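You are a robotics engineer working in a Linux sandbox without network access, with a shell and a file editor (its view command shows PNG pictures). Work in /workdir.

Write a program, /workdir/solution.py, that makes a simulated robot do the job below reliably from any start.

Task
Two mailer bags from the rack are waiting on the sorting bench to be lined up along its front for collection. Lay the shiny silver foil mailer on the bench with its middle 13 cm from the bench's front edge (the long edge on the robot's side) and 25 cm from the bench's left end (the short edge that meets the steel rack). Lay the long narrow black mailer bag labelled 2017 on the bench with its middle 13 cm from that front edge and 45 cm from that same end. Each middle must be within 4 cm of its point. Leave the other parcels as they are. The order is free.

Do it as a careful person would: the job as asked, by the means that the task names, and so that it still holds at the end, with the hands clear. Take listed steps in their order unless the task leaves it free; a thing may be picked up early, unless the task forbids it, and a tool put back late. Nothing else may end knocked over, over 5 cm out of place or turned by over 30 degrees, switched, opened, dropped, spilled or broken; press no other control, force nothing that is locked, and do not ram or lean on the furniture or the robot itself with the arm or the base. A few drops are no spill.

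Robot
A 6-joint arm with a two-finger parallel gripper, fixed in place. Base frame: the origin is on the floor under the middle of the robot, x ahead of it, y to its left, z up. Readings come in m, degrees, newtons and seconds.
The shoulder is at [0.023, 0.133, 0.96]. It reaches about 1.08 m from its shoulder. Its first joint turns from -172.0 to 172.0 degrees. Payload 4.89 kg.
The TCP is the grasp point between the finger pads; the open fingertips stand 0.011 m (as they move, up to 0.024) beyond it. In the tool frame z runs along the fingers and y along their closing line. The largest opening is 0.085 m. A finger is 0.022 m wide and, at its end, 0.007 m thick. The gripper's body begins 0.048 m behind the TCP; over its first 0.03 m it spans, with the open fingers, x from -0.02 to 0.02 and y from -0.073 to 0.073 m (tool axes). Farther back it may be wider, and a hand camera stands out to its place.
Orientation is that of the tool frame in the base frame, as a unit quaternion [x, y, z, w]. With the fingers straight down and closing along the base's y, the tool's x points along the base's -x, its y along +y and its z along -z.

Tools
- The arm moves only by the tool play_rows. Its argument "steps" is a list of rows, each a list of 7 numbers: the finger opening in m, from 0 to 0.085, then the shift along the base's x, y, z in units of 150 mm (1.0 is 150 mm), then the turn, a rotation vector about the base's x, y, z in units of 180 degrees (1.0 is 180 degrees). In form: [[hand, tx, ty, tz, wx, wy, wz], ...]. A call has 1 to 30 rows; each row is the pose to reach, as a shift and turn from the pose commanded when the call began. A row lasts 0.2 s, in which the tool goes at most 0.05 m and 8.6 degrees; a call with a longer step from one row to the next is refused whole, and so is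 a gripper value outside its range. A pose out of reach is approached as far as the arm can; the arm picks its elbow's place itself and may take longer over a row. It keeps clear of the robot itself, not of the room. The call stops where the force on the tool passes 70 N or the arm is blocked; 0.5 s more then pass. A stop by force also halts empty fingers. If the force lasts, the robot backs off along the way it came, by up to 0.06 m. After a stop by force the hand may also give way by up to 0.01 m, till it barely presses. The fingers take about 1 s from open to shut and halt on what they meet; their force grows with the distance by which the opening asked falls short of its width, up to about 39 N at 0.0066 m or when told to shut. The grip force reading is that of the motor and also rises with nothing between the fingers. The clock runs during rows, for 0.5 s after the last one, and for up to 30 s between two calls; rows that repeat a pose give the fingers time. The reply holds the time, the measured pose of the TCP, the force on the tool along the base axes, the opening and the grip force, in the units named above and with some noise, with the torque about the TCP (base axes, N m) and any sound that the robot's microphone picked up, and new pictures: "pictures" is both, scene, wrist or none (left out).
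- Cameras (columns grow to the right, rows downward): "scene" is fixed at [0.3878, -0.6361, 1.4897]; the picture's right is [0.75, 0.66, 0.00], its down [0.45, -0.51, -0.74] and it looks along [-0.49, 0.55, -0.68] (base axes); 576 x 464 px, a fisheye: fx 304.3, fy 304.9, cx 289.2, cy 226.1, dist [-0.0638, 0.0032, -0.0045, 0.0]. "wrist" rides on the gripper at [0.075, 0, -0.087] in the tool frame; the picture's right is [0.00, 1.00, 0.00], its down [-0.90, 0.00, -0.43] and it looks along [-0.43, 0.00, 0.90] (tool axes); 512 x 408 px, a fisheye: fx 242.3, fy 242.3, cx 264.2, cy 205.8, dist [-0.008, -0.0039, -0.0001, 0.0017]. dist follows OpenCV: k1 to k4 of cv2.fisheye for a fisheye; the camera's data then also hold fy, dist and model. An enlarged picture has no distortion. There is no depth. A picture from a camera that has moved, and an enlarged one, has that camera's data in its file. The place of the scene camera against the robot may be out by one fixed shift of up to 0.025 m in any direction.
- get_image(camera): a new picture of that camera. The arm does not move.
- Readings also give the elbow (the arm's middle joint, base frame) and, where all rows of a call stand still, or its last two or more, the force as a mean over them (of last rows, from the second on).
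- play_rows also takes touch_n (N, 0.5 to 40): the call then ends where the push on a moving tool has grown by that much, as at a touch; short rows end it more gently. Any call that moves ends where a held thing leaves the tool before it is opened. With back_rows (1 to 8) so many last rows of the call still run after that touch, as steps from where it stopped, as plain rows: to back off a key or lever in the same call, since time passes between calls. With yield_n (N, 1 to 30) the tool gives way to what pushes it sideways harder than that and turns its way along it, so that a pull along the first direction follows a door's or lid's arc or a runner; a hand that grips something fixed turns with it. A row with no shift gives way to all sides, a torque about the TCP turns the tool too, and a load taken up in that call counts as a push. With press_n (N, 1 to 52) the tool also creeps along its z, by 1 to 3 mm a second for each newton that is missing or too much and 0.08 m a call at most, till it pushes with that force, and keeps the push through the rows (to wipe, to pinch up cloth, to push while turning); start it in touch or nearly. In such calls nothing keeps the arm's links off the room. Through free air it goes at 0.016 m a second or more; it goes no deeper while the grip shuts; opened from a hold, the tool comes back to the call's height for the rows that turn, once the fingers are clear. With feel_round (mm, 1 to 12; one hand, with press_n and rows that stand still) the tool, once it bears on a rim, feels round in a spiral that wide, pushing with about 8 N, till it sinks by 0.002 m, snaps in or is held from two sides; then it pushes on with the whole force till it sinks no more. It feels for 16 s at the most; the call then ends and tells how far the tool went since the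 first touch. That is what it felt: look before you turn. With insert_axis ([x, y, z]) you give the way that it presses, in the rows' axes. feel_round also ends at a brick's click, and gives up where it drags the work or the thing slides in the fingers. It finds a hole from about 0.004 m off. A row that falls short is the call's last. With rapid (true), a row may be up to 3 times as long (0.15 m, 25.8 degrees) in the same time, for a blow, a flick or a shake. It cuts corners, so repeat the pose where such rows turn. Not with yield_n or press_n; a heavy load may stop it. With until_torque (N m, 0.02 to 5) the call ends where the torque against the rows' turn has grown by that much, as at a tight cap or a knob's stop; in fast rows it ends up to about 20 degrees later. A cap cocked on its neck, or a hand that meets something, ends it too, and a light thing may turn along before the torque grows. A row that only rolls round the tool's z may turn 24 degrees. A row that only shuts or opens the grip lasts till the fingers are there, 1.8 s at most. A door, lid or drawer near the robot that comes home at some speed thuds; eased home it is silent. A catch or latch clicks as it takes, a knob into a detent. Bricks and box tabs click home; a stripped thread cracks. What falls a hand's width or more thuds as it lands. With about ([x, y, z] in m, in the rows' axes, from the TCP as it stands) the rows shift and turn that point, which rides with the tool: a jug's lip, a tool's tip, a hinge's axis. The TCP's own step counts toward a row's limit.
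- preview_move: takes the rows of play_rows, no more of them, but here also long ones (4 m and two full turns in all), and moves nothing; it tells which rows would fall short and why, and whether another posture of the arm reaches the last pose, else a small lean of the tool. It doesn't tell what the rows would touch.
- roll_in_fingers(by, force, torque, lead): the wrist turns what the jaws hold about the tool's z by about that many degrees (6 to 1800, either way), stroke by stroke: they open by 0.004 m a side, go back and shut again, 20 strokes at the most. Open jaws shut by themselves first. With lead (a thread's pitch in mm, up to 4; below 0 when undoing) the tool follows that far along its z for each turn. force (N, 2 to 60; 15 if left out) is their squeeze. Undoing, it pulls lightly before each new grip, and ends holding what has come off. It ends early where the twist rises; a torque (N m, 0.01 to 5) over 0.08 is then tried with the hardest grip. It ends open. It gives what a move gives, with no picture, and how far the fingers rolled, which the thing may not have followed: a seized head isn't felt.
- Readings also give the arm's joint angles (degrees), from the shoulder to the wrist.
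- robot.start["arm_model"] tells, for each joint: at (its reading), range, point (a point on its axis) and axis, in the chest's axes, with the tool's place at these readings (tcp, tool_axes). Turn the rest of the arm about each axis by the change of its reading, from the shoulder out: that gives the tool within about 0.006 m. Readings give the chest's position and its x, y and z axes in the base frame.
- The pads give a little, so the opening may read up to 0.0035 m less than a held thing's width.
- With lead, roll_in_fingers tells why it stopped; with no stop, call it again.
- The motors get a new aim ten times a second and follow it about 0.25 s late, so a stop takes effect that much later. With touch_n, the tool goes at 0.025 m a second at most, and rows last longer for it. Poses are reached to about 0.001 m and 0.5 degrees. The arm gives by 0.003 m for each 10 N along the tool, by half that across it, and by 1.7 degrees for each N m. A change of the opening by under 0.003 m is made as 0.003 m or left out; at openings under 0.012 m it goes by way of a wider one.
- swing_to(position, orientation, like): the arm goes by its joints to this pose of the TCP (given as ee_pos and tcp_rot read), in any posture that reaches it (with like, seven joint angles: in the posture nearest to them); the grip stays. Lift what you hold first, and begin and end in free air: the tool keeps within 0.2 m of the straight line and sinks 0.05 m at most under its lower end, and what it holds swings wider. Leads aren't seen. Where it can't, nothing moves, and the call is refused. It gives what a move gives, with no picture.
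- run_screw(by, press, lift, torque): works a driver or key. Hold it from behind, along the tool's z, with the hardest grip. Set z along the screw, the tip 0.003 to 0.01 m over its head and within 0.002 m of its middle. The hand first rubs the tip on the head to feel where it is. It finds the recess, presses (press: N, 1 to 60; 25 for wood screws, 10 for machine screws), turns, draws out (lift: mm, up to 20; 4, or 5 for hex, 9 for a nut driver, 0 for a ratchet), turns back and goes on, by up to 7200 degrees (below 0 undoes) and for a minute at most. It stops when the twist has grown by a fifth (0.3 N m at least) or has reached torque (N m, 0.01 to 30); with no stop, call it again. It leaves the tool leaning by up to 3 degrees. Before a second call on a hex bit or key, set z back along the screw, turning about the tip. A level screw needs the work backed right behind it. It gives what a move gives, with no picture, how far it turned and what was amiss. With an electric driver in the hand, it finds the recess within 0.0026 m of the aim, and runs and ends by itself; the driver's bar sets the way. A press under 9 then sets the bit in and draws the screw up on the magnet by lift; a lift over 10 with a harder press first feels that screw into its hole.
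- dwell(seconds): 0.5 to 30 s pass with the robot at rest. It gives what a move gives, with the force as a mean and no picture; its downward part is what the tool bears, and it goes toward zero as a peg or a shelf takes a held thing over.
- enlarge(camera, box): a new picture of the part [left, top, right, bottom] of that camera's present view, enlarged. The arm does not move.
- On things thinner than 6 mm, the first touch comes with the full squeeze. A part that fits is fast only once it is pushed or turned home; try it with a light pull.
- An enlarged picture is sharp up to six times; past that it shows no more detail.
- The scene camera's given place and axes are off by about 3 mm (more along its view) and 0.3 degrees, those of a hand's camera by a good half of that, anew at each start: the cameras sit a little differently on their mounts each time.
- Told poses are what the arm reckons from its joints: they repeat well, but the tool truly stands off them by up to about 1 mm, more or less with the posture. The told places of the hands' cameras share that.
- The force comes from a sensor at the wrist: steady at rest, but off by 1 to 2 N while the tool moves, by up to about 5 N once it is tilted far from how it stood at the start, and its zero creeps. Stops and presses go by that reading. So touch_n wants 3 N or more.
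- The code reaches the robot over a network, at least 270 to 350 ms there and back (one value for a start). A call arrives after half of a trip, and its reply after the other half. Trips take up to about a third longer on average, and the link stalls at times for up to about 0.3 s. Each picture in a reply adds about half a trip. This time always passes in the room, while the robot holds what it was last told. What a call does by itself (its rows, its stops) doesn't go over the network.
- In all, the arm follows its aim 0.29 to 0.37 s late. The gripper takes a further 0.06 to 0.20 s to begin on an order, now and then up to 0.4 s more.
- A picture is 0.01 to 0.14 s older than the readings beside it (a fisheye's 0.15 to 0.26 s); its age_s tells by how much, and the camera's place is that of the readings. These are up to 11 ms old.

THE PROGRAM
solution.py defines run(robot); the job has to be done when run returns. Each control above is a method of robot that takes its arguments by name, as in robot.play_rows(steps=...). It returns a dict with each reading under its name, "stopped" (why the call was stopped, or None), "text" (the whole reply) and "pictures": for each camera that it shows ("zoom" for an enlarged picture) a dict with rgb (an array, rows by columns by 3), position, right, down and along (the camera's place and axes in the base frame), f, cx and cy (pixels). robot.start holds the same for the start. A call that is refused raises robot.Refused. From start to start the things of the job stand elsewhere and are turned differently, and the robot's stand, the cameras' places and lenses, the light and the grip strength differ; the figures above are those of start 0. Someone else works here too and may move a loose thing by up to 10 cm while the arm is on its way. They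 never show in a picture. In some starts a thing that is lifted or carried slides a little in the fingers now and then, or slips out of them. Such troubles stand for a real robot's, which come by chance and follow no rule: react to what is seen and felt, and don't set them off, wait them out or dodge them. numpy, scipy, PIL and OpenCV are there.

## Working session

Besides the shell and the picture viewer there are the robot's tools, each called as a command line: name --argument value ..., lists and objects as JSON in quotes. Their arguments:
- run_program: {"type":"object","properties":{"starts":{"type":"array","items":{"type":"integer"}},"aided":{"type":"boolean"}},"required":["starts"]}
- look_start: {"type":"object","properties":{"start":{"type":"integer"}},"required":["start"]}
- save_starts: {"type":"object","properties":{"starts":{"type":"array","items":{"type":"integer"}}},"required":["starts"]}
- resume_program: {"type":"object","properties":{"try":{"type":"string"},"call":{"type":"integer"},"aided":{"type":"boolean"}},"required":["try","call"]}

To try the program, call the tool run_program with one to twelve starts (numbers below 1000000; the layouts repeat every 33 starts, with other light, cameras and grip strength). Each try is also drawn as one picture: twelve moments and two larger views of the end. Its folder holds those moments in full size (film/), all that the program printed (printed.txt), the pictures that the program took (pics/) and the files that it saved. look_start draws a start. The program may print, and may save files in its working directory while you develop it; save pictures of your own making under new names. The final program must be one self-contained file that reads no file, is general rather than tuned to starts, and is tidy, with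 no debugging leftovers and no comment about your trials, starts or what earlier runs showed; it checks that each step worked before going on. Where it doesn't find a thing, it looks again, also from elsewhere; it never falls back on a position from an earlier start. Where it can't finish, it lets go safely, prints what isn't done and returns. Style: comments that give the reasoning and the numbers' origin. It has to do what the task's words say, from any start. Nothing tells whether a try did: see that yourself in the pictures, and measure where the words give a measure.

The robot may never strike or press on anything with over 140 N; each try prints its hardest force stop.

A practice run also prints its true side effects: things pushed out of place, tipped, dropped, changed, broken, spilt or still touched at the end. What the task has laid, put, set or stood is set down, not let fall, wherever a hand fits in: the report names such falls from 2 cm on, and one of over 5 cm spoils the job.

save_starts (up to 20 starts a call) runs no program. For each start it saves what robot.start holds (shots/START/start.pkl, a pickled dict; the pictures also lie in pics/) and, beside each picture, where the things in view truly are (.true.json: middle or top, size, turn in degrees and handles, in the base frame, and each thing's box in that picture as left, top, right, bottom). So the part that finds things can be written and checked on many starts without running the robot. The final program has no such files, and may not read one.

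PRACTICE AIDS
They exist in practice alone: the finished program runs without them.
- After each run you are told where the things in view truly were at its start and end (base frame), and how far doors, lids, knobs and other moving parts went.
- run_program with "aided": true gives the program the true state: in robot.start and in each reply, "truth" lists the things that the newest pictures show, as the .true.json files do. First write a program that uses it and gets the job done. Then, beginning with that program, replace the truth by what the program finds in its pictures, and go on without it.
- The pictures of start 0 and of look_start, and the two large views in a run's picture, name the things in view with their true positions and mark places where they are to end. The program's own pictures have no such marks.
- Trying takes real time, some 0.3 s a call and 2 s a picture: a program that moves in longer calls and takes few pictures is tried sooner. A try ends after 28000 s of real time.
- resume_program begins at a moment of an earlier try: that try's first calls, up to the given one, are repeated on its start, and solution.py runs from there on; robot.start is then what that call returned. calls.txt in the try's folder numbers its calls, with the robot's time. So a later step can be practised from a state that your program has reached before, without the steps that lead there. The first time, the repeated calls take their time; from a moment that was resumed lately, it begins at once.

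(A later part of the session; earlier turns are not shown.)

run_program --starts '[12,13,14,15,16,17,18,19,20,21,22,23]' --aided true

```text
start 12: the program ran to its end; ended at 39 s after 21 calls; force stops 0; side effects: none; picture: runs/031_start12/film.png
truly, at the start (base frame, m): foil mailer middle [0.813, 0.333, 0.799], turned 33.0 degrees; sorting bench front top [0.824, 0.329, 0.78], turned -45.0 degrees; mailer bag middle [0.686, 0.469, 0.805], turned 45.0 degrees
truly, at the end (base frame, m): foil mailer middle [0.813, 0.333, 0.799], turned 33.0 degrees; sorting bench front top [0.824, 0.329, 0.78], turned -45.0 degrees; mailer bag middle [0.686, 0.469, 0.805], turned 45.0 degrees; mailer bag middle [0.793, 0.737, 0.807], turned -45.0 degrees; parcel box middle [1.008, 0.477, 0.815], turned -39.0 degrees; mailer bag middle [0.633, 0.868, 0.809], turned -45.0 degrees; parcel box middle [1.114, 0.385, 0.81], turned -49.0 degrees

start 13: the program ran to its end; ended at 38 s after 19 calls; force stops 0; side effects: none; picture: runs/031_start13/film.png
truly, at the start (base frame, m): foil mailer middle [0.94, 0.326, 0.799], turned 130.0 degrees; sorting bench front top [0.93, 0.293, 0.78], turned -45.0 degrees; mailer bag middle [0.792, 0.433, 0.805], turned 45.0 degrees
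truly, at the end (base frame, m): foil mailer middle [0.94, 0.326, 0.799], turned 130.0 degrees; sorting bench front top [0.93, 0.293, 0.78], turned -45.0 degrees; mailer bag middle [0.792, 0.433, 0.805], turned 45.0 degrees; mailer bag middle [0.899, 0.702, 0.807], turned -45.0 degrees; parcel box middle [1.114, 0.442, 0.815], turned -39.0 degrees; mailer bag middle [0.739, 0.833, 0.809], turned -45.0 degrees; parcel box middle [1.22, 0.35, 0.81], turned -49.0 degrees
truly, parts that move: flat kitchen scale tare button slides from 0 (shut) to 2 (open) mm: -0 at the start, -0 to -0 on the way, -0 at the end

start 14: the program ran to its end; ended at 42 s after 21 calls; force stops 0; side effects: none; picture: runs/031_start14/film.png
truly, at the start (base frame, m): foil mailer middle [0.889, 0.263, 0.799], turned 121.0 degrees; sorting bench front top [0.894, 0.258, 0.78], turned -45.0 degrees; mailer bag middle [0.756, 0.398, 0.805], turned 45.0 degrees
truly, at the end (base frame, m): foil mailer middle [0.889, 0.263, 0.799], turned 121.0 degrees; sorting bench front top [0.894, 0.258, 0.78], turned -45.0 degrees; mailer bag middle [0.756, 0.398, 0.805], turned 45.0 degrees; mailer bag middle [0.863, 0.667, 0.807], turned -45.0 degrees; parcel box middle [1.078, 0.407, 0.815], turned -39.0 degrees; mailer bag middle [0.704, 0.797, 0.809], turned -45.0 degrees; parcel box middle [1.184, 0.315, 0.81], turned -49.0 degrees
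truly, parts that move: flat kitchen scale tare button slides from 0 (shut) to 2 (open) mm: -0 at the start, -0 to -0 on the way, -0 at the end

start 15: the program ran to its end; ended at 38 s after 21 calls; force stops 0; side effects: none; picture: runs/031_start15/film.png
truly, at the start (base frame, m): foil mailer middle [0.867, 0.38, 0.799], turned 31.0 degrees; mailer bag middle [0.721, 0.504, 0.805], turned 45.0 degrees
truly, at the end (base frame, m): foil mailer middle [0.867, 0.38, 0.799], turned 31.0 degrees; sorting bench front top [0.859, 0.364, 0.78], turned -45.0 degrees; mailer bag middle [0.721, 0.504, 0.805], turned 45.0 degrees; mailer bag middle [0.828, 0.773, 0.807], turned -45.0 degrees; parcel box middle [1.043, 0.513, 0.815], turned -39.0 degrees; mailer bag middle [0.668, 0.903, 0.809], turned -45.0 degrees; parcel box middle [1.149, 0.421, 0.81], turned -49.0 degrees

start 16: the program ran to its end; ended at 36 s after 19 calls; force stops 0; side effects: none; picture: runs/031_start16/film.png
truly, at the start (base frame, m): foil mailer middle [0.868, 0.292, 0.799], turned 48.0 degrees; sorting bench front top [0.859, 0.293, 0.78], turned -45.0 degrees; mailer bag middle [0.721, 0.433, 0.805], turned 45.0 degrees
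truly, at the end (base frame, m): foil mailer middle [0.868, 0.292, 0.799], turned 48.0 degrees; sorting bench front top [0.859, 0.293, 0.78], turned -45.0 degrees; mailer bag middle [0.721, 0.433, 0.805], turned 45.0 degrees; mailer bag middle [0.828, 0.702, 0.807], turned -45.0 degrees; parcel box middle [1.043, 0.442, 0.815], turned -39.0 degrees; mailer bag middle [0.668, 0.833, 0.809], turned -45.0 degrees; parcel box middle [1.149, 0.35, 0.81], turned -49.0 degrees

start 17: the program ran to its end; ended at 42 s after 21 calls; force stops 0; side effects: none; picture: runs/031_start17/film.png
truly, at the start (base frame, m): foil mailer middle [0.876, 0.254, 0.799], turned -48.0 degrees; sorting bench front top [0.894, 0.258, 0.78], turned -45.0 degrees; mailer bag middle [0.756, 0.398, 0.805], turned 45.0 degrees
truly, at the end (base frame, m): foil mailer middle [0.892, 0.193, 0.799], turned -48.0 degrees; sorting bench front top [0.894, 0.258, 0.78], turned -45.0 degrees; mailer bag middle [0.756, 0.398, 0.805], turned 45.0 degrees; mailer bag middle [0.863, 0.667, 0.807], turned -45.0 degrees; parcel box middle [1.078, 0.407, 0.815], turned -39.0 degrees; mailer bag middle [0.704, 0.797, 0.809], turned -45.0 degrees; parcel box middle [1.184, 0.315, 0.81], turned -49.0 degrees

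start 18: the program ran to its end; ended at 38 s after 21 calls; force stops 0; side effects: none; picture: runs/031_start18/film.png
truly, at the start (base frame, m): foil mailer middle [0.807, 0.34, 0.799], turned 52.0 degrees; mailer bag middle [0.686, 0.469, 0.805], turned 45.0 degrees
truly, at the end (base frame, m): foil mailer middle [0.807, 0.34, 0.799], turned 52.0 degrees; sorting bench front top [0.824, 0.329, 0.78], turned -45.0 degrees; mailer bag middle [0.752, 0.464, 0.805], turned 46.0 degrees; mailer bag middle [0.793, 0.737, 0.807], turned -45.0 degrees; parcel box middle [1.008, 0.477, 0.815], turned -39.0 degrees; mailer bag middle [0.633, 0.868, 0.809], turned -45.0 degrees; parcel box middle [1.114, 0.385, 0.81], turned -49.0 degrees

start 19: the program ran to its end; ended at 40 s after 21 calls; force stops 0; side effects: none; picture: runs/031_start19/film.png
truly, at the start (base frame, m): foil mailer middle [0.827, 0.282, 0.799], turned 133.0 degrees; sorting bench front top [0.824, 0.258, 0.78], turned -45.0 degrees; mailer bag middle [0.686, 0.398, 0.805], turned 45.0 degrees
truly, at the end (base frame, m): foil mailer middle [0.827, 0.282, 0.799], turned 133.0 degrees; sorting bench front top [0.824, 0.258, 0.78], turned -45.0 degrees; mailer bag middle [0.686, 0.398, 0.805], turned 45.0 degrees; mailer bag middle [0.793, 0.667, 0.807], turned -45.0 degrees; parcel box middle [1.008, 0.407, 0.815], turned -39.0 degrees; mailer bag middle [0.633, 0.797, 0.809], turned -45.0 degrees; parcel box middle [1.114, 0.315, 0.81], turned -49.0 degrees
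truly, parts that move: flat kitchen scale tare button slides from 0 (shut) to 2 (open) mm: -0 at the start, -0 to -0 on the way, -0 at the end

start 20: the program ran to its end; ended at 36 s after 19 calls; force stops 0; side effects: none; picture: runs/031_start20/film.png
truly, at the start (base frame, m): foil mailer middle [0.794, 0.281, 0.799], turned 152.0 degrees; sorting bench front top [0.788, 0.293, 0.78], turned -45.0 degrees; mailer bag middle [0.65, 0.433, 0.805], turned 45.0 degrees
truly, at the end (base frame, m): foil mailer middle [0.823, 0.2, 0.799], turned 152.0 degrees; sorting bench front top [0.788, 0.293, 0.78], turned -45.0 degrees; mailer bag middle [0.65, 0.433, 0.805], turned 45.0 degrees; mailer bag middle [0.757, 0.702, 0.807], turned -45.0 degrees; parcel box middle [0.972, 0.442, 0.815], turned -39.0 degrees; mailer bag middle [0.598, 0.833, 0.809], turned -45.0 degrees; parcel box middle [1.078, 0.35, 0.81], turned -49.0 degrees
truly, parts that move: flat kitchen scale tare button slides from 0 (shut) to 2 (open) mm: -0 at the start, -0 to -0 on the way, -0 at the end

start 21: the program ran to its end; ended at 39 s after 21 calls; force stops 0; side effects: none; picture: runs/031_start21/film.png
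truly, at the start (base frame, m): foil mailer middle [0.864, 0.298, 0.799], turned 45.0 degrees; sorting bench front top [0.859, 0.293, 0.78], turned -45.0 degrees; mailer bag middle [0.709, 0.428, 0.805], turned 90.0 degrees
truly, at the end (base frame, m): foil mailer middle [0.864, 0.298, 0.799], turned 45.0 degrees; sorting bench front top [0.859, 0.293, 0.78], turned -45.0 degrees; mailer bag middle [0.709, 0.428, 0.805], turned 90.0 degrees; mailer bag middle [0.828, 0.702, 0.807], turned -45.0 degrees; parcel box middle [1.043, 0.442, 0.815], turned -39.0 degrees; mailer bag middle [0.668, 0.833, 0.809], turned -45.0 degrees

start 22: the program ran to its end; ended at 40 s after 21 calls; force stops 0; side effects: none; picture: runs/031_start22/film.png
truly, at the start (base frame, m): foil mailer middle [0.894, 0.328, 0.799], turned 124.0 degrees; sorting bench front top [0.859, 0.293, 0.78], turned -45.0 degrees; mailer bag middle [0.721, 0.433, 0.805], turned 45.0 degrees
truly, at the end (base frame, m): foil mailer middle [0.848, 0.302, 0.799], turned 124.0 degrees; sorting bench front top [0.859, 0.293, 0.78], turned -45.0 degrees; mailer bag middle [0.721, 0.433, 0.805], turned 45.0 degrees; mailer bag middle [0.828, 0.702, 0.807], turned -45.0 degrees; parcel box middle [1.043, 0.442, 0.815], turned -39.0 degrees; mailer bag middle [0.668, 0.833, 0.809], turned -45.0 degrees; parcel box middle [1.149, 0.35, 0.81], turned -49.0 degrees
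truly, parts that move: flat kitchen scale tare button slides from 0 (shut) to 2 (open) mm: -0 at the start, -0 to -0 on the way, -0 at the end

start 23: the program ran to its end; ended at 37 s after 19 calls; force stops 0; side effects: none; picture: runs/031_start23/film.png
truly, at the start (base frame, m): foil mailer middle [0.903, 0.285, 0.799], turned -57.0 degrees; sorting bench front top [0.894, 0.258, 0.78], turned -45.0 degrees; mailer bag middle [0.756, 0.398, 0.805], turned 45.0 degrees
truly, at the end (base frame, m): foil mailer middle [0.903, 0.285, 0.799], turned -57.0 degrees; sorting bench front top [0.894, 0.258, 0.78], turned -45.0 degrees; mailer bag middle [0.756, 0.398, 0.805], turned 45.0 degrees; mailer bag middle [0.863, 0.667, 0.807], turned -45.0 degrees; parcel box middle [1.078, 0.407, 0.815], turned -39.0 degrees; mailer bag middle [0.704, 0.797, 0.809], turned -45.0 degrees; parcel box middle [1.184, 0.315, 0.81], turned -49.0 degrees
truly, parts that move: flat kitchen scale tare button slides from 0 (shut) to 2 (open) mm: -0 at the start, -0 to -0 on the way, -0 at the end
```

```bash
cd /workdir && ls && cat main.py
```

```text
data.py
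dbg.py
exp1.py
exp10.py
exp2.py
exp3.py
exp4.py
exp5.py
exp6.py
exp7.py
exp8.py
exp9.py
exp_head.py
hook_stack.py
lib.py
main.py
main_v1.py
main_v2.py
main_v3_stack.py
mont.py
p1.py
p2.py
p3.py
per.py
pics
runs
score.py
shots
solution.py
start0
stats.py
t1.py
t10.py
t11.py
t12.py
t13.py
t14.py
t15.py
t2.py
t3.py
t4.py
t5.py
t6.py
t7.py
t8.py
t9.py
tab.py
tv.py
var.py
vis0.py
"""Line up the foil mailer and the long black mailer along the front of the sorting bench.

Everything is found with the wrist camera: first the bench's front edge, height and left end,
then the two mailers. Both are wider than the jaws but soft, so each is taken by gathering its
middle between the fingers, carried low, set down square to the edge and measured again.
"""
from dataclasses import dataclass

import cv2
import numpy as np
from scipy import ndimage, stats
from scipy.spatial.transform import Rotation

UP = np.array([0.0, 0.0, 1.0])

OPEN = 0.085        # the jaws' largest opening
PINCH = 0.018       # a mailer's gathered middle; squeezed flat, the film creeps out of the pads

# Heights of the TCP over the bench's top. The open fingertips are 0.011 m lower, the shut
# ones 0.024 m; the mailers are up to 0.05 m high and the boxes behind them 0.07 m.
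SURVEY = 0.30       # half a metre of bench to either side is in view
HOVER = 0.17        # clear of all parcels, with one mailer and its surroundings in view
LAST_LOOK = 0.075   # the fingertips just clear a mailer
GRIP = 0.026        # the fingertips press the mailer's flanks down and sweep the top as they shut
RELEASE = 0.039     # a held mailer lies on the top again
CARRY = 0.058       # it hangs about 0.04 m under the TCP, so it just clears the top
CARRY_OVER = 0.105  # and here it clears the other mailer

ACCEPT = 0.025      # of the 0.04 m allowed; the rest is kept for the error of measuring
TRIES = 6           # grips per mailer


class GiveUp(Exception):
    """The job cannot be finished; the message says why."""


# ---------------------------------------------------------------- pictures

class View:
    """A wrist picture, and which of its pixels show the room rather than the gripper."""

    def __init__(self, reply):
        self.cam = reply["pictures"]["wrist"]
        self.eye = np.asarray(self.cam["position"], float)
        self.axes = np.array([self.cam[k] for k in ("right", "down", "along")], float)
        self.rgb = np.asarray(self.cam["rgb"], np.float32)
        self.rays, off_axis = self._rays()
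        # The lens's image circle ends 63 degrees off its axis.
        self.usable = (off_axis < np.radians(61)) & ~self._gripper(reply)

    def _radius(self, angle):
        """OpenCV's fisheye model: angle off the axis -> radius in focal lengths."""
        return angle * (1 + sum(k * angle ** (2 * i + 2) for i, k in enumerate(self.cam["dist"])))

    def _rays(self):
        rows, cols = np.indices(self.rgb.shape[:2])
        x = (cols - self.cam["cx"]) / self.cam["f"]
        y = (rows - self.cam["cy"]) / self.cam["fy"]
        radius = np.hypot(x, y) + 1e-9
        table = np.linspace(0, 1.5, 300)
        angle = np.interp(radius, self._radius(table), table)
        scale = np.sin(angle) / radius
        return np.dstack([x * scale, y * scale, np.cos(angle)]) @ self.axes, angle

    def _gripper(self, reply):
        """Pixels whose rays pass through the gripper, taken as a flat outline 24 mm thick."""
        to_tool = Rotation.from_quat(reply["tcp_rot"]).as_matrix()
        eye = (self.eye - reply["ee_pos"]) @ to_tool
        rays = self.rays @ to_tool
        inner = reply["opening"] / 2
        tip = 0.024 - 0.013 * (reply["opening"] / 0.085) ** 2
        hidden = np.zeros(rays.shape[:2], bool)
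        for x in (0.012, 0.0, -0.012):
            run = (x - eye[0]) / np.minimum(rays[..., 0], -1e-6)
            y, z = np.abs(eye[1] + run * rays[..., 1]), eye[2] + run * rays[..., 2]
            back = tip - z
            finger = (back > 0) & (y > inner - 0.5 * np.maximum(back - 0.036, 0)) & (
                y < inner + np.interp(back, [0, 0.03, 0.036, 0.08], [0.008, 0.014, 0.032, 0.05]))
            hidden |= finger | (z < -0.048)
        # 6 px cover the camera's mounting error and the blur.
        return ndimage.binary_dilation(hidden, iterations=6)

    def sample(self, points):
        """The colours at a grid of points (base frame), and which of the points are in sight."""
        x, y, z = np.moveaxis((points - self.eye) @ self.axes.T, -1, 0)
        radius = np.hypot(x, y) + 1e-9
        scale = self._radius(np.minimum(np.arctan2(radius, z), 1.5)) / radius
        cols = (self.cam["cx"] + self.cam["f"] * x * scale).astype(np.float32)
        rows = (self.cam["cy"] + self.cam["fy"] * y * scale).astype(np.float32)
        seen = cv2.remap(self.usable.astype(np.float32), cols, rows, cv2.INTER_LINEAR) > 0.99
        return cv2.remap(self.rgb, cols, rows, cv2.INTER_LINEAR), seen


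# ---------------------------------------------------------------- the bench

@dataclass
class Bench:
    """The bench's frame: u runs right along the front edge, v away from the robot, h up."""
    origin: np.ndarray
    inward: np.ndarray

    @property
    def along(self):
        return np.cross(self.inward, UP)

    @property
    def facing(self):
        """The heading of v, in degrees from the base's x."""
        return np.degrees(np.arctan2(self.inward[1], self.inward[0]))

    def point(self, u, v, h=0.0):
        u, v, h = (np.asarray(x, float)[..., None] for x in (u, v, h))
        return self.origin + u * self.along + v * self.inward + h * UP

    def coords(self, point):
        offset = np.asarray(point) - self.origin
        return np.array([offset @ self.along, offset @ self.inward, offset @ UP])


def straightest(points, tolerance):
    """The line through most of these 2-D points, as (a point, its direction, the inliers)."""
    if len(points) < 10:
        return None
    pairs = np.random.default_rng(0).integers(len(points), size=(300, 2))
    best = np.zeros(len(points), bool)
    for a, b in points[pairs]:
        length = np.linalg.norm(b - a)
        if length > 0.05:
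            near = np.abs((points - a) @ [a[1] - b[1], b[0] - a[0]]) < tolerance * length
            if near.sum() > best.sum():
                best = near
    if best.sum() < 10:
        return None
    centre = points[best].mean(axis=0)
    return centre, np.linalg.svd(points[best] - centre, full_matrices=False)[2][0], points[best]


def frame_from_line(centre, direction, height):
    """The bench's frame for a front edge on this line, with u = 0 nearest to the robot."""
    inward = np.array([-direction[1], direction[0], 0.0])
    distance = centre @ inward[:2]
    return Bench(distance * inward + height * UP, np.sign(distance) * inward)


def brightness_steps(grey, seen):
    """For each row, the column (to a fraction) where dark turns to bright most sharply.

    Rows without a clear step give NaN. The top is over twice as bright as the floor, except
    where a lamp is mirrored in it; a rise by a quarter is asked for.
    """
    slope = ndimage.gaussian_filter1d(grey, 1.5, axis=1, order=1)
    slope[~ndimage.binary_erosion(seen, np.ones((1, 13)))] = 0
    steps = np.full(len(grey), np.nan)
    for row, col in enumerate(slope.argmax(axis=1)):
        if slope[row, col] > 0 and grey[row, col + 5] > 1.25 * grey[row, col - 5]:
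            weights = np.maximum(slope[row, col - 4:col + 5], 0) ** 2
            steps[row] = col + weights @ np.arange(-4, 5) / weights.sum()
    return steps


def rough_edge(view, height):
    """The bench's frame from one picture, supposing the top to lie at this height; or None.

    The top is the largest bright patch, and the front edge is the longest straight part of
    its outline. A wrong height shifts that line but does not turn it.
    """
    grey = cv2.GaussianBlur(view.rgb.mean(axis=2), (0, 0), 1.5)
    looks_down = view.usable & (view.rays[..., 2] < -0.35)
    bright = looks_down & (grey > 0.65 * np.percentile(grey[looks_down], 97))
    labels, count = ndimage.label(ndimage.binary_opening(bright, iterations=3))
    if count == 0:
        return None
    top = labels == 1 + np.bincount(labels.ravel())[1:].argmax()
    outline = top & ~ndimage.binary_erosion(top) & ndimage.binary_erosion(looks_down, iterations=5)
    rays = view.rays[outline]
    line = straightest((view.eye + rays * (height - view.eye[2]) / rays[:, 2:])[:, :2], 0.006)
    # Half a metre rules out the lamps' reflections in the floor and the parcels' sides.
    if line is None or np.ptp(line[2] @ line[1]) < 0.5:
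        return None
    return frame_from_line(line[0], line[1], height)


def exact_edge(view, rough):
    """The same, to a fraction of a pixel, from above, where the edge stands against the floor."""
    u, v = np.meshgrid(np.arange(-0.35, 0.35, 0.004), np.arange(-0.06, 0.06, 0.001), indexing="ij")
    u += rough.coords(view.eye)[0]
    rgb, seen = view.sample(rough.point(u, v))
    steps = brightness_steps(rgb.mean(axis=2), seen)
    found = np.isfinite(steps)
    line = straightest(rough.point(u[found, 0], v[0, 0] + 0.001 * steps[found])[:, :2], 0.0015)
    if line is None or len(line[2]) < 50:
        return None
    return frame_from_line(line[0], line[1], rough.origin[2])


def edge_height(views, rough):
    """The height at which two views put the front edge on the same line; or None."""
    edges = [exact_edge(view, rough) for view in views]
    if any(edge is None for edge in edges) or edges[0].inward @ edges[1].inward < 0.9995:
        return None
    # Seen along the edge, each view gives a ray: v = offset + slope * (z - supposed height).
    offsets = [-edge.coords(views[0].eye)[1] for edge in edges]
    eyes = [edge.coords(view.eye) for edge, view in zip(edges, views)]
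    slopes = [eye[1] / eye[2] for eye in eyes]
    if abs(slopes[0] - slopes[1]) < 0.15:
        return None
    return rough.origin[2] + (offsets[1] - offsets[0]) / (slopes[0] - slopes[1])


def left_end(view, bench):
    """u of the bench's left end, or None. Only the front 18 cm count: there the floor lies
    beyond the end, farther back the rack does."""
    eye_u = bench.coords(view.eye)[0]
    u, v = np.meshgrid(np.arange(eye_u - 0.55, eye_u + 0.1, 0.002), np.arange(0.02, 0.18, 0.004))
    rgb, seen = view.sample(bench.point(u, v))
    grey = rgb.mean(axis=2)
    if not seen.any():
        return None
    # The step must be the leftmost one: that of a dark parcel has more bench to its left.
    on_top = seen & (grey > 0.7 * np.percentile(grey[seen], 90))
    first = np.where(on_top.any(axis=1), on_top.argmax(axis=1), -100)
    seen &= np.abs(np.arange(u.shape[1]) - first[:, None]) < 20
    ends = u[0, 0] + 0.002 * brightness_steps(grey, seen)
    ends = ends[np.isfinite(ends)]
    if len(ends) == 0:
        return None
    agreed = ends[np.abs(ends - np.median(ends)) < 0.005]
    return agreed.mean() if len(agreed) > 0.6 * len(grey) else None


# ---------------------------------------------------------------- the mailers

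CELL = 0.0025       # m per cell of a top view
SEAM = 0.015        # height of a lying mailer's seam, which is its outline from above


@dataclass
class Mailer:
    name: str
    length: float
    width: float
    shiny: bool
    goal: tuple                 # (u, v) in the bench's frame
    spot: np.ndarray = None     # (u, v) of its middle, as last seen
    turn: float = 0.0           # its long axis, degrees anticlockwise from v
    in_view: bool = False       # the latest search found it
    tries: int = 0

    @property
    def skew(self):
        """Its turn from square to the edge, -90 to 90 degrees: either end may point inward."""
        return (self.turn + 90) % 180 - 90

    @property
    def laid(self):
        """Near its point, and square enough (25 degrees) to stay off its neighbour."""
        return self.in_view and abs(self.skew) <= 25 and np.linalg.norm(self.spot - self.goal) <= ACCEPT

    def box(self, spot, turn, margin=0.0):
        """Its outline there as OpenCV's rotated rectangle, in mm."""
        return tuple(1000 * np.asarray(spot)), (1000 * (self.width + margin), 1000 * (self.length + margin)), turn


@dataclass
class Sighting:
    spot: np.ndarray
    turn: float
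    score: float
    seen: float                 # the share of the outline that is in sight
    filled: float               # the share that is of the right material
    label: float                # the share that is white


def axes(turn):
    """Unit vectors (u, v) across and along a thing that is turned by so many degrees from v."""
    sin, cos = np.sin(np.radians(turn)), np.cos(np.radians(turn))
    return np.array([[cos, sin], [-sin, cos]])


def morph(mask, operation, radius):
    size = 2 * round(radius / CELL) + 1
    disc = cv2.getStructuringElement(cv2.MORPH_ELLIPSE, (size, size))
    return cv2.morphologyEx(mask.astype(np.uint8), operation, disc) > 0


def summed(cells, kernel):
    return cv2.filter2D(cells, -1, kernel, borderType=cv2.BORDER_CONSTANT)


def made_whole(mask):
    """Each patch of up to a mailer's size (0.027 m2) filled out to its enclosing rectangle, or
    its hull if it is no such shape. That adds a label, glints and the waist left by a pinch."""
    whole = mask.astype(np.uint8)
    for contour in cv2.findContours(whole, cv2.RETR_EXTERNAL, cv2.CHAIN_APPROX_SIMPLE)[0]:
        hull = cv2.convexHull(contour)
        box = np.rint(cv2.boxPoints(cv2.minAreaRect(hull))).astype(np.int32)
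        area = cv2.contourArea(hull)
        if area * CELL ** 2 < 0.033:
            cv2.fillConvexPoly(whole, box if area > 0.7 * cv2.contourArea(box) else hull, 1)
    return whole > 0


class TopView:
    """The front of the bench as one picture shows it, from straight above, sorted by material."""

    def __init__(self, view, bench):
        self.eye = eye = bench.coords(view.eye)
        self.u, self.v = np.meshgrid(np.arange(eye[0] - 0.55, eye[0] + 0.55, CELL),
                                     np.arange(-0.1, 0.5, CELL))
        rgb, seen = view.sample(bench.point(self.u, self.v, SEAM))
        # Where a ray goes on past the top's edge, the dark floor would pass for black film.
        onward = eye[2] / (eye[2] - SEAM)
        on_top = np.minimum(eye[0] + (self.u - eye[0]) * onward, eye[1] + (self.v - eye[1]) * onward)
        self.seen = seen & (on_top > 0.006)

        # Log ratios to the bare top's colour, so that exposure and colour cast drop out.
        # Bare top is what is smooth and among the brighter cells of the front strip.
        colour = np.log(cv2.GaussianBlur(rgb, (0, 0), 0.8) + 5)
        light = colour.mean(axis=2)
        grain = np.sqrt(cv2.GaussianBlur((light - cv2.GaussianBlur(light, (0, 0), 2)) ** 2, (0, 0), 2))
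        strip = self.seen & (self.v < 0.3)
        if strip.sum() < 1000:
            self.seen[:] = False
            self.black = self.foil = self.white = self.seen
            return
        bare = strip & (light > np.percentile(light[strip], 90) - 0.35)
< truncated lines 378-513 >
...eply["ee_pos"], float)

    @property
    def pose(self):
        """Position, lean and heading, as they are measured now."""
        tool = Rotation.from_quat(self.reply["tcp_rot"])
        axis = np.cross(tool.apply(UP), UP)
        lean = axis / max(np.linalg.norm(axis), 1e-9) * np.arcsin(min(np.linalg.norm(axis), 1))
        x, y, _ = (Rotation.from_rotvec(-lean) * tool).apply([-1, 0, 0])
        return np.r_[self.position, lean, np.arctan2(y, x)]

    @staticmethod
    def orientation(pose):
        return Rotation.from_rotvec(pose[3:6]) * Rotation.from_euler("yz", [np.pi, pose[6]])

    def lean(self, position):
        """The least outward lean (a rotation vector) that brings `position` in reach; or None."""
        x, y, z = position - self.shoulder
        out = np.sqrt(x * x + y * y - self.sideways ** 2)
        bearing = np.arctan2(y, x) - np.arctan2(self.sideways, out)
        for angle in np.radians(np.arange(0, 45, 0.5)):
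            sin, cos = np.sin(angle), np.cos(angle)
            if np.hypot(out - self.wrist * cos - self.tool * sin,
                        z - self.wrist * sin + self.tool * cos) <= self.stretch:
                return angle * np.array([np.sin(bearing), -np.cos(bearing), 0])
        return None

    def follow(self, waypoints, step=0.04, **options):
        """Go through (position, heading in degrees) by rows of at most `step` m; True on arrival.

        The heading is counted through as a number, since the short way round can run into the
        last joint's stop. Rows count from the commanded pose, which is not told; the measured
        one stands in for it, and is up to 0.01 m off it after a touch.
        """
        poses = [self.pose]
        for position, heading in waypoints:
            lean = self.lean(position)
            if lean is None:
                return False
            start, end = poses[-1], np.r_[position, lean, np.radians(heading)]
            # A row may go 0.05 m and 8.6 degrees: 0.04 m and 7 degrees at the most are used.
            count = int(max(np.linalg.norm((end - start)[:3]),
                            np.linalg.norm((end - start)[3:]) * 0.04 / np.radians(7)) / step) + 1
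            poses += list(np.linspace(start, end, count + 1)[1:])
        for first in range(0, len(poses) - 1, 30):
            start, *chunk = poses[first:first + 31]
            rows = [[self.opening, *((pose - start)[:3] / 0.15).tolist(),
                     *((self.orientation(pose) * self.orientation(start).inv()).as_rotvec() / np.pi).tolist()]
                    for pose in chunk]
            self.reply = self.robot.play_rows(steps=rows, **options)
            if self.reply["stopped"] or np.linalg.norm(self.position - chunk[-1][:3]) > 0.02:
                return False
        return True

    def set_jaws(self, opening):
        """A first row that only works the jaws lasts till they are there; a second steadies them."""
        self.opening = opening
        self.reply = self.robot.play_rows(steps=[[opening, 0, 0, 0, 0, 0, 0]] * 2)

    def wait(self, seconds):
        self.reply = self.robot.dwell(seconds=seconds)

    def look(self):
        """A picture at rest: two still rows outlast the arm's lag and the picture's age."""
        self.reply = self.robot.play_rows(steps=[[self.opening, 0, 0, 0, 0, 0, 0]] * 2, pictures="wrist")
        return View(self.reply)


# ---------------------------------------------------------------- the job

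class Job:
    def __init__(self, robot):
        self.arm = Arm(robot)
        self.start_view = View(robot.start)
        self.bench = None
        # Goals from the task; sizes are those of the bags' outlines seen from above.
        self.foil = Mailer("silver foil mailer", 0.19, 0.113, True, (0.25, 0.13))
        self.black = Mailer("black mailer 2017", 0.228, 0.108, False, (0.45, 0.13))
        self.mailers = (self.foil, self.black)

    def other(self, mailer):
        return self.black if mailer is self.foil else self.foil

    def here(self):
        """The hand's u, v, h and turn (degrees anticlockwise from v)."""
        return np.r_[self.bench.coords(self.arm.position), np.degrees(self.arm.pose[6]) - self.bench.facing]

    def move(self, *waypoints, **options):
        """Go through waypoints (u, v, h, turn) of the bench's frame; True on arrival."""
        return self.arm.follow([(self.bench.point(u, v, h), self.bench.facing + turn)
                                for u, v, h, turn in waypoints], **options)

    def move_to_height(self, h, **options):
        u, v, _, turn = self.here()
        return self.move((u, v, h, turn), **options)

    def look_from(self, u, v, h, turn=0.0):
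        """Take a picture from there, or from as near as the arm reaches, rising clear first."""
        if self.here()[2] < HOVER - 0.02:
            self.move_to_height(HOVER)
        point = self.bench.point(u, v, h)
        while self.arm.lean(point) is None:
            point += 0.02 * (self.arm.shoulder - point)
        if not self.move((*self.bench.coords(point), turn)) and self.arm.reply["stopped"]:
            raise GiveUp(f"the arm was stopped on its way ({self.arm.reply['stopped']})")
        return self.arm.look()

    # ---- finding the bench

    def first_sight_of_bench(self):
        """A rough frame. The height supposed here, a usual workbench's, is measured next."""
        bench = rough_edge(self.start_view, 0.8)
        bearings = [45, 20, 70, 0]      # round the side to which the arm stands at the start
        while bench is None:
            if not bearings:
                raise GiveUp("the bench was not found")
            bearing = bearings.pop(0)
            position = np.array([0.62 * np.cos(np.radians(bearing)), 0.62 * np.sin(np.radians(bearing)), 1.1])
            self.arm.follow([(position, bearing)])
            bench = rough_edge(self.arm.look(), 0.8)
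        return bench

    def measure_bench(self):
        """Put the frame's origin at the top's front left corner."""
        self.bench = self.first_sight_of_bench()
        # The camera is 0.075 m behind the TCP. Right above the edge it gives the edge's line
        # whatever the height; lower and farther in it gives the height.
        for u in (-0.1, -0.2, 0.0):
            above = self.look_from(u, 0.09, SURVEY)
            edge = exact_edge(above, self.bench) or rough_edge(above, self.bench.origin[2])
            if edge is None:
                continue
            self.bench = edge
            height = edge_height((above, self.look_from(u, 0.17, HOVER)), self.bench)
            if height is None or abs(height - self.bench.origin[2]) > 0.1:
                continue
            self.bench.origin[2] = height
            self.bench = exact_edge(above, self.bench) or self.bench
            end = left_end(above, self.bench)
            if end is not None:
                # The top's edges are rounded, so that its bright face ends 5 mm inside them
                # and its outline stands 3 mm under it.
                self.bench.origin = self.bench.point(end - 0.005, -0.005, 0.003)
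                return
        raise GiveUp("the bench's front left corner could not be measured")

    # ---- finding the mailers

    def sight(self, top, mailer):
        """Note where this view shows the mailer, if it shows it well."""
        found = top.find(mailer)
        # From over 45 degrees aside, a bag's bulge would shift its outline.
        aside = abs(found.spot[0] - top.eye[0]) > top.eye[2]
        # At first sight the black one must show its label, about a tenth of its face.
        unlabelled = mailer.spot is None and not mailer.shiny and found.label < 0.015
        if found.seen < 0.75 or found.score < 0.3 or aside or unlabelled:
            return False
        mailer.spot, mailer.turn = found.spot, found.turn
        return True

    def search(self, first):
        """Look from above, first at this place along the bench, till both mailers are seen."""
        for mailer in self.mailers:
            mailer.in_view = False
        for u, v in ((first, 0.1), (0.7, 0.1), (0.35, 0.1), (0.95, 0.06), (0.55, 0.2), (0.85, 0.16)):
            top = TopView(self.look_from(u, v, SURVEY), self.bench)
            for mailer in self.mailers:
                mailer.in_view = mailer.in_view or self.sight(top, mailer)
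            if all(mailer.in_view for mailer in self.mailers):
                return

    # ---- moving a mailer

    def hand_turn(self, mailer):
        """The jaws close across the mailer's width. Of the two headings that do so, the nearer
        one is taken, if it is within 105 degrees of v, which the last joint allows."""
        turns = [turn for turn in mailer.skew + np.array([-180, 0, 180]) if abs(turn) <= 105]
        return min(turns, key=lambda turn: abs(turn - self.here()[3]))

    def still_there(self, mailer):
        """Seen from close by, the bag's ends are partly hidden: only the fit across it is exact."""
        found = TopView(self.arm.look(), self.bench).find(mailer)
        across, along = np.abs(axes(mailer.turn) @ (found.spot - mailer.spot))
        return found.filled > 0.6 * found.seen and across < 0.018 and along < 0.045

    def close_in(self, mailer):
        """Press the open fingers onto the mailer's middle. It can be moved while the hand is on
        its way, so it is looked at from close above, at the last moment and once in touch."""
        for _ in range(4):
            aim = mailer.spot
            top = TopView(self.look_from(*aim, HOVER, self.hand_turn(mailer)), self.bench)
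            if not self.sight(top, mailer):
                return False
            self.sight(top, self.other(mailer))
            if np.linalg.norm(mailer.spot - aim) > 0.03:
                continue
            mailer.spot, mailer.turn = top.centred(mailer)
            turn = self.hand_turn(mailer)
            if not self.move((*mailer.spot, HOVER - 0.03, turn), (*mailer.spot, LAST_LOOK, turn), step=0.025):
                return False
            if not self.still_there(mailer):
                continue
            self.move((*mailer.spot, GRIP, turn), step=0.005, touch_n=12)
            if self.here()[2] < GRIP + 0.03 and self.still_there(mailer):
                return True
        return False

    def holding(self):
        """Empty jaws read up to 0.3 N, gathered film 2 N and more. A slack grip is renewed once."""
        if self.arm.reply["grasp_force"] < 2:
            self.arm.set_jaws(max(self.arm.opening - 0.005, 0.012))
        return self.arm.reply["grasp_force"] > 0.8

    def route(self, mailer):
        """Waypoints to the goal: off the parcels behind first, then along the front strip while
        turning square. Low all the way, so that a slip is no fall, except over the other mailer."""
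        u, v, _, turn = self.here()
        start, lane, goal = np.array([(u, v, turn), (u, min(v, mailer.goal[1]), turn), (*mailer.goal, 0)])
        poses = [start]
        for end in (lane, goal):
            count = int(np.abs((end - poses[-1]) / [0.02, 0.02, 4]).max()) + 1
            poses += list(np.linspace(poses[-1], end, count + 1)[1:])
        heights = np.full(len(poses), CARRY)
        other = self.other(mailer)
        if other.spot is not None:
            obstacle = other.box(other.spot, other.turn)
            for index, pose in enumerate(poses):
                if cv2.rotatedRectangleIntersection(mailer.box(pose[:2], pose[2], 0.01), obstacle)[0]:
                    # Ramps of 16 mm a waypoint lead up to and down from the high stretch.
                    heights = np.maximum(heights, CARRY_OVER - 0.016 * np.abs(np.arange(len(poses)) - index))
        return [(u, v, h, turn) for (u, v, turn), h in zip(poses, heights)]

    def carry(self, mailer):
        """Pinch the mailer, take it to its goal and lower it onto the top, unless it gets away."""
        self.arm.set_jaws(PINCH)
        if not self.holding():
            return
        route = self.route(mailer)
        if not (self.move(route[0], step=0.012) and self.holding()):
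            return
        arrived = self.move(*route[1:], step=0.03)
        mailer.spot = self.here()[:2]
        if arrived and self.holding():
            self.move((*mailer.goal, RELEASE, 0.0), step=0.005, touch_n=8)

    def let_go(self):
        """Open the jaws, but only low down, in case they still hold something."""
        if self.arm.opening < OPEN:
            if self.here()[2] > RELEASE + 0.012:
                self.move_to_height(RELEASE, step=0.005, touch_n=4)
            self.arm.set_jaws(OPEN)

    def withdraw(self, mailer):
        """Take the opened hand off the mailer.

        A fingertip can stay caught in a fold of the film and would take the bag up with it.
        So the hand steps 0.03 m aside just over the bag, then back and a little higher, and
        looks whether the bag follows. If it does, the hand waits low down while the bag's own
        weight draws it off the finger, which can take minutes.
        """
        *spot, h, turn = self.here()
        aside = spot + 0.03 * axes(turn)[0]
        low = max(h, RELEASE) + 0.013

        def edges_from(place, height):
            self.move((*place, height, turn), step=0.01)
            return flank_edges(self.arm.look(), self.bench, spot, turn)

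        for _ in range(20):
            first, second = edges_from(spot, low + 0.01), edges_from(aside, low + 0.01)
            if not shifted(first, second) and not shifted(second, edges_from(spot, low + 0.028)):
                return
            self.move((*spot, low, turn), step=0.01)
            self.arm.wait(15)
        raise GiveUp(f"the {mailer.name} does not come off the fingers")

    def lay_mailers(self):
        """The foil goes first: its point is the farther, so nothing passes over a laid mailer."""
        self.search(0.7)
        while True:
            waiting = [m for m in self.mailers if m.in_view and not m.laid and m.tries < TRIES]
            if not waiting:
                return
            mailer = waiting[0]
            mailer.tries += 1
            mailer.in_view = False
            if self.close_in(mailer):
                self.carry(mailer)
                self.let_go()
                self.withdraw(mailer)
            # Near the goals, the view from between them measures both.
            u = self.here()[0]
            self.search(0.35 if u < 0.55 else min(u, 0.85))


def run(robot):
    job = Job(robot)
    try:
        job.measure_bench()
        job.lay_mailers()
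    except (GiveUp, robot.Refused) as trouble:
        print(f"Stopped early: {trouble}.")
        job.let_go()
    for mailer in job.mailers:
        if mailer.laid:
            print(f"The {mailer.name} lies {100 * mailer.spot[1]:.1f} cm from the front edge "
                  f"and {100 * mailer.spot[0]:.1f} cm from the left end.")
        else:
            print(f"Not done: the {mailer.name} is not laid at its point.")
```

```bash
cd /workdir && sed -n 305,455p main.py
```

```text
    def __init__(self, view, bench):
        self.eye = eye = bench.coords(view.eye)
        self.u, self.v = np.meshgrid(np.arange(eye[0] - 0.55, eye[0] + 0.55, CELL),
                                     np.arange(-0.1, 0.5, CELL))
        rgb, seen = view.sample(bench.point(self.u, self.v, SEAM))
        # Where a ray goes on past the top's edge, the dark floor would pass for black film.
        onward = eye[2] / (eye[2] - SEAM)
        on_top = np.minimum(eye[0] + (self.u - eye[0]) * onward, eye[1] + (self.v - eye[1]) * onward)
        self.seen = seen & (on_top > 0.006)

        # Log ratios to the bare top's colour, so that exposure and colour cast drop out.
        # Bare top is what is smooth and among the brighter cells of the front strip.
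        colour = np.log(cv2.GaussianBlur(rgb, (0, 0), 0.8) + 5)
        light = colour.mean(axis=2)
        grain = np.sqrt(cv2.GaussianBlur((light - cv2.GaussianBlur(light, (0, 0), 2)) ** 2, (0, 0), 2))
        strip = self.seen & (self.v < 0.3)
        if strip.sum() < 1000:
            self.seen[:] = False
            self.black = self.foil = self.white = self.seen
            return
        bare = strip & (light > np.percentile(light[strip], 90) - 0.35)
        bare &= grain <= np.median(grain[bare])
        red, green, blue = np.moveaxis(colour - np.median(colour[bare], axis=0), -1, 0)
        light = (red + green + blue) / 3
        yellow = (red + green) / 2 - blue

        # Black film has a tenth of the top's brightness; the foil's darkest creases have a
        # third and are narrow.
        dark = morph(self.seen & (light < -1.1), cv2.MORPH_OPEN, 0.005)
        self.white = self.seen & (light > -0.1)

        # The foil mirrors the room: darker and warmer than the bluish top (yellow 0.07 to 0.2),
        # and crinkled all over. A shadow is darker too, but neither warm nor crinkled. Card is
        # far redder, the white bag is brighter and the mint bag greener.
        card = morph(self.seen & (red - green > 0.13) & (yellow > 0.3), cv2.MORPH_OPEN, 0.005)
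        card = ndimage.binary_fill_holes(card)
        other = morph(morph(dark, cv2.MORPH_OPEN, 0.0125) | card | ~self.seen, cv2.MORPH_DILATE, 0.005)
        warm = (yellow - 0.06 * light > 0.055) & (light > -0.6)
        crinkled = (grain > 0.035) & (yellow - 0.06 * light > 0.025)
        foil = (warm | crinkled) & (light < -0.08) & (red - green > -0.05) & ~other
        foil = morph(morph(foil, cv2.MORPH_CLOSE, 0.0075), cv2.MORPH_OPEN, 0.0125)
        self.black, self.foil = dark, foil

    def outline(self, mailer, turn, grown=0.0):
        """A kernel that is 1 inside the mailer's outline and 0 outside, with a soft rim."""
        steps = np.arange(-68, 69) * CELL
        offsets = np.abs(np.dstack(np.meshgrid(steps, steps)) @ axes(turn).T)
        inside = (np.array([mailer.width, mailer.length]) / 2 - offsets).min(axis=2)
        return np.clip(0.5 + (inside + grown) / 0.015, 0, 1).astype(np.float32)

    def find(self, mailer):
        """Fit the mailer's outline to the cells of its material; a perfect fit scores 1.

        Cells out of sight count neither way, so a finger in front of it or an end over the
        bench's edge does not shift the fit. The same material in a ring round the outline
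        counts against it, which rules out the wider dark bag, the mat and the scale.
        """
        material = made_whole(self.foil if mailer.shiny else self.black) & self.seen
        cells = material.astype(np.float32)
        votes = np.where(material, 1, np.where(self.seen, -0.8, -0.1)).astype(np.float32)
        # Away from where it was (it may have been moved by 0.1 m), only a clear match will do.
        away = np.inf if mailer.spot is None else np.hypot(self.u - mailer.spot[0], self.v - mailer.spot[1])
        doubt = np.interp(away, [0.12, 0.2], [0, 0.35])
        beyond = (self.v < 0) | (self.v > 0.32)     # off the bench, or out of the arm's reach

        def fit(turn):
            inside = self.outline(mailer, turn)
            ring = self.outline(mailer, turn, 0.035) - self.outline(mailer, turn, 0.012)
            score = (summed(votes, inside) - summed(cells, ring)) / inside.sum() - doubt
            score[beyond] = -1
            cell = np.unravel_index(score.argmax(), score.shape)
            return score[cell], turn, cell

        coarse = max(fit(turn) for turn in range(-90, 90, 12))
        score, turn, cell = max(fit(coarse[1] + change) for change in range(-6, 7, 2))
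        inside = self.outline(mailer, turn)
        shares = [float(summed(mask.astype(np.float32), inside)[cell] / inside.sum())
                  for mask in (self.seen, material, self.white & material)]
        return Sighting(np.array([self.u[cell], self.v[cell]]), turn, float(score), *shares)

    def centred(self, mailer):
        """The mailer's spot and turn, set right by its two long edges where they are in sight.

        The label cuts into one corner and skews the outline's fit by up to 8 mm and 5 degrees.
        A finger that lands that much higher on the bag's flank digs in and stays caught.
        """
        x, y = np.arange(-75, 76) / 1000, np.arange(-120, 121, 3) / 1000
        points = mailer.spot + np.dstack(np.meshgrid(x, y)) @ axes(mailer.turn)
        cols, rows = np.moveaxis((points - (self.u[0, 0], self.v[0, 0])) / CELL, -1, 0).astype(np.float32)
        material, seen = (cv2.remap(mask.astype(np.float32), cols, rows, cv2.INTER_LINEAR) > 0.5
                          for mask in (self.foil if mailer.shiny else self.black, self.seen))
        # A cross-section counts if it is all in sight and ends on both sides.
        first, last = material.argmax(axis=1), len(x) - 1 - material[:, ::-1].argmax(axis=1)
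        whole = np.array([1 < a and b < len(x) - 2 and row[a - 2:b + 3].all()
                          for row, a, b in zip(seen, first, last)])
        # The middle 0.11 m are free of the label and give the direction; the outermost points
        # to either side of that direction give the middle.
        inner = np.abs(y) < 0.055
        if whole[inner].mean() < 0.7:
            return mailer.spot, mailer.turn
        slope = stats.theilslopes((x[first] + x[last])[whole & inner] / 2, y[whole & inner])[0]
        offset = ((x[first] - slope * y)[whole].min() + (x[last] - slope * y)[whole].max()) / 2
        return mailer.spot + offset * axes(mailer.turn)[0], mailer.turn - np.degrees(slope)


def flank_edges(view, bench, spot, turn):
    """How brightness changes across a mailer held at `spot`, on the half that no finger hides."""
    offsets = np.dstack(np.meshgrid(np.arange(-0.12, 0.12, CELL), np.arange(-0.09, -0.02, CELL)))
    u, v = np.moveaxis(spot + offsets @ axes(turn), -1, 0)
    rgb, seen = view.sample(bench.point(u, v, SEAM))
    seen = ndimage.binary_erosion(seen & (np.minimum(u, v) > 0.025), np.ones((1, 9)))
    # Glints and the hand's shadow move with the hand. The opening takes out the first; the
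    # second is soft, about 0.013 a cell where the foil's edge gives 0.08.
    light = ndimage.grey_opening(np.log(rgb.mean(axis=2) + 5), 7)
    slope = ndimage.gaussian_filter(light, 2, order=(0, 1))
    return (slope - np.clip(slope, -0.02, 0.02)) * seen


def shifted(before, after):
    """Whether two such maps match best at a shift of over 5 mm, which parallax cannot give."""
    shifts = np.arange(-24, 25)
    match = np.array([(np.roll(before, shift, axis=1) * after).sum() for shift in shifts])
    return match[np.abs(shifts) <= 2].max() < match.max()


# ---------------------------------------------------------------- the arm

class Arm:
    """Straight moves of the TCP, with the fingers down as far as the arm's reach allows.

    A pose is a position, a lean (the rotation vector from fingers straight down) and a heading:
    the way the hand's camera faces, with the jaws closing across it.
    """

    def __init__(self, robot):
        self.robot = robot
        self.reply = robot.start
        self.opening = OPEN
        # The link lengths, from the joints' places in the arm's model.
        model = robot.start["arm_model"]
        point = np.array(model["point"]) + robot.start["chest position"]
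        tcp = np.array(model["tcp"]) + robot.start["chest position"]
        across = np.array(model["axis"][1])

        def in_plane(vector):
            return np.linalg.norm(vector - across * (vector @ across))

        self.shoulder = point[0]
        self.sideways = abs((tcp - point[0]) @ across)
        self.wrist = abs(np.cross(across, UP) @ (point[6] - point[4]))
```

```bash
cd /workdir && cat exp10.py; ls runs | tail -30; cat score.py; cat stats.py
```

```text
import pickle
def run(robot):
    j = Job(robot); j.measure_bench(); j.search(0.7); rec = []
    def keep(tag, m):
        rec.append((tag, m.shiny, m.spot.copy(), m.turn, {k: v for k, v in j.arm.reply.items() if k != 'text'}))
    for m in (j.foil, j.black):
        for _ in range(3):
            aim = m.spot
            top = TopView(j.look_from(*aim, HOVER, j.hand_turn(m)), j.bench); j.sight(top, m)
            if np.linalg.norm(m.spot - aim) < .03: break
        keep('hover', m)
        m.spot, m.turn = top.centred(m); turn = j.hand_turn(m)
        for h in (.12, LAST_LOOK):
            j.move((*m.spot, h, turn), step=.025); j.arm.look(); keep(f'h{h*1000:.0f}', m)
    pickle.dump((j.bench.origin, j.bench.inward, rec), open('rec.pkl', 'wb'))
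029_start20
029_start21
029_start5
029_start6
029_start8
029_start9
030_start0
030_start1
030_start10
030_start11
030_start2
030_start3
030_start4
030_start5
030_start6
030_start7
030_start8
030_start9
031_start12
031_start13
031_start14
031_start15
031_start16
031_start17
031_start18
031_start19
031_start20
031_start21
031_start22
031_start23
"""bench errors from traces, using the layout's truth (start % 33)"""
import sys,glob,json,numpy as np
U=np.array([1,-1,0])/2**.5; V=np.array([1,1,0])/2**.5
def corner(s):
    for f in glob.glob(f'shots/{s%33}/**/*.true.json',recursive=True):
        j=json.load(open(f)); j=j if isinstance(j,list) else j.get('things',j)
        for t in j:
            if t['name']=='sorting bench front': return np.array(t.get('top',t.get('centre')))-.85*U-.13*V
if __name__=='__main__':
  for run in sorted(glob.glob(f'runs/{sys.argv[1]}*')):
    s=int(run.split('start')[1]); c=corner(s)
    for l in open(run+'/trace.txt'):
        if l.startswith('BENCH') and c is not None:
            x=np.array(list(map(float,l.split()[1:7]))); o,i=x[:3],x[3:]; a=np.cross(i,[0,0,1]); p=o+.35*a+.13*i-c
            print(s,'err u,v,z mm',np.round([p@U*1000-350,p@V*1000-130,(o[2]-.78)*1000],1),'angle',round(np.degrees(np.arctan2(i[1],i[0]))-45,2))
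"""per-run summary of the pinches"""
import sys,glob,re,numpy as np
for pat in sys.argv[1:]:
  for run in sorted(glob.glob(f'runs/{pat}*')):
    T=open(run+'/trace.txt').read(); out=[]
    for m in re.finditer(r'CLOSE_IN (\w)[^\n]*True\n(.*?)WITHDRAW [^\n]*\n',T,re.S):
        H=re.findall(r'HOLD \w+ t\S+ at\[[^\]]*\] ln(\d+) op(\S+) gf(\S+) Fz(\S+)',m[2]); ok=re.search(r'CARRY.*True',m[2])
        F=re.search(r'find '+m[1]+r'\w+ +\[ *(-?\d+) +(-?\d+)\] (-?\d+)',T[m.end():]); goal=250 if m[1]=='s' else 450
        S=re.findall(r'SHIFT (\w+) (\S+) (\S+) (\S+)',m[2]); n=sum(x[0]=='True' for x in S)
        out.append(f"{m[1]} gf{H[0][2]}>{H[-1][2]} "+(f"du{int(F[1])-goal:+d}/{F[3]}" if ok else 'LOST')+f" c{min(x[3] for x in S)}"+(f' SNAG{n}' if n else '')+(f' ln{H[0][0]}' if int(H[0][0])>9 else ''))
    print(run.split('start')[1],' | '.join(out), 'CIF' if re.search('CLOSE_IN.*False',T) else '')
```

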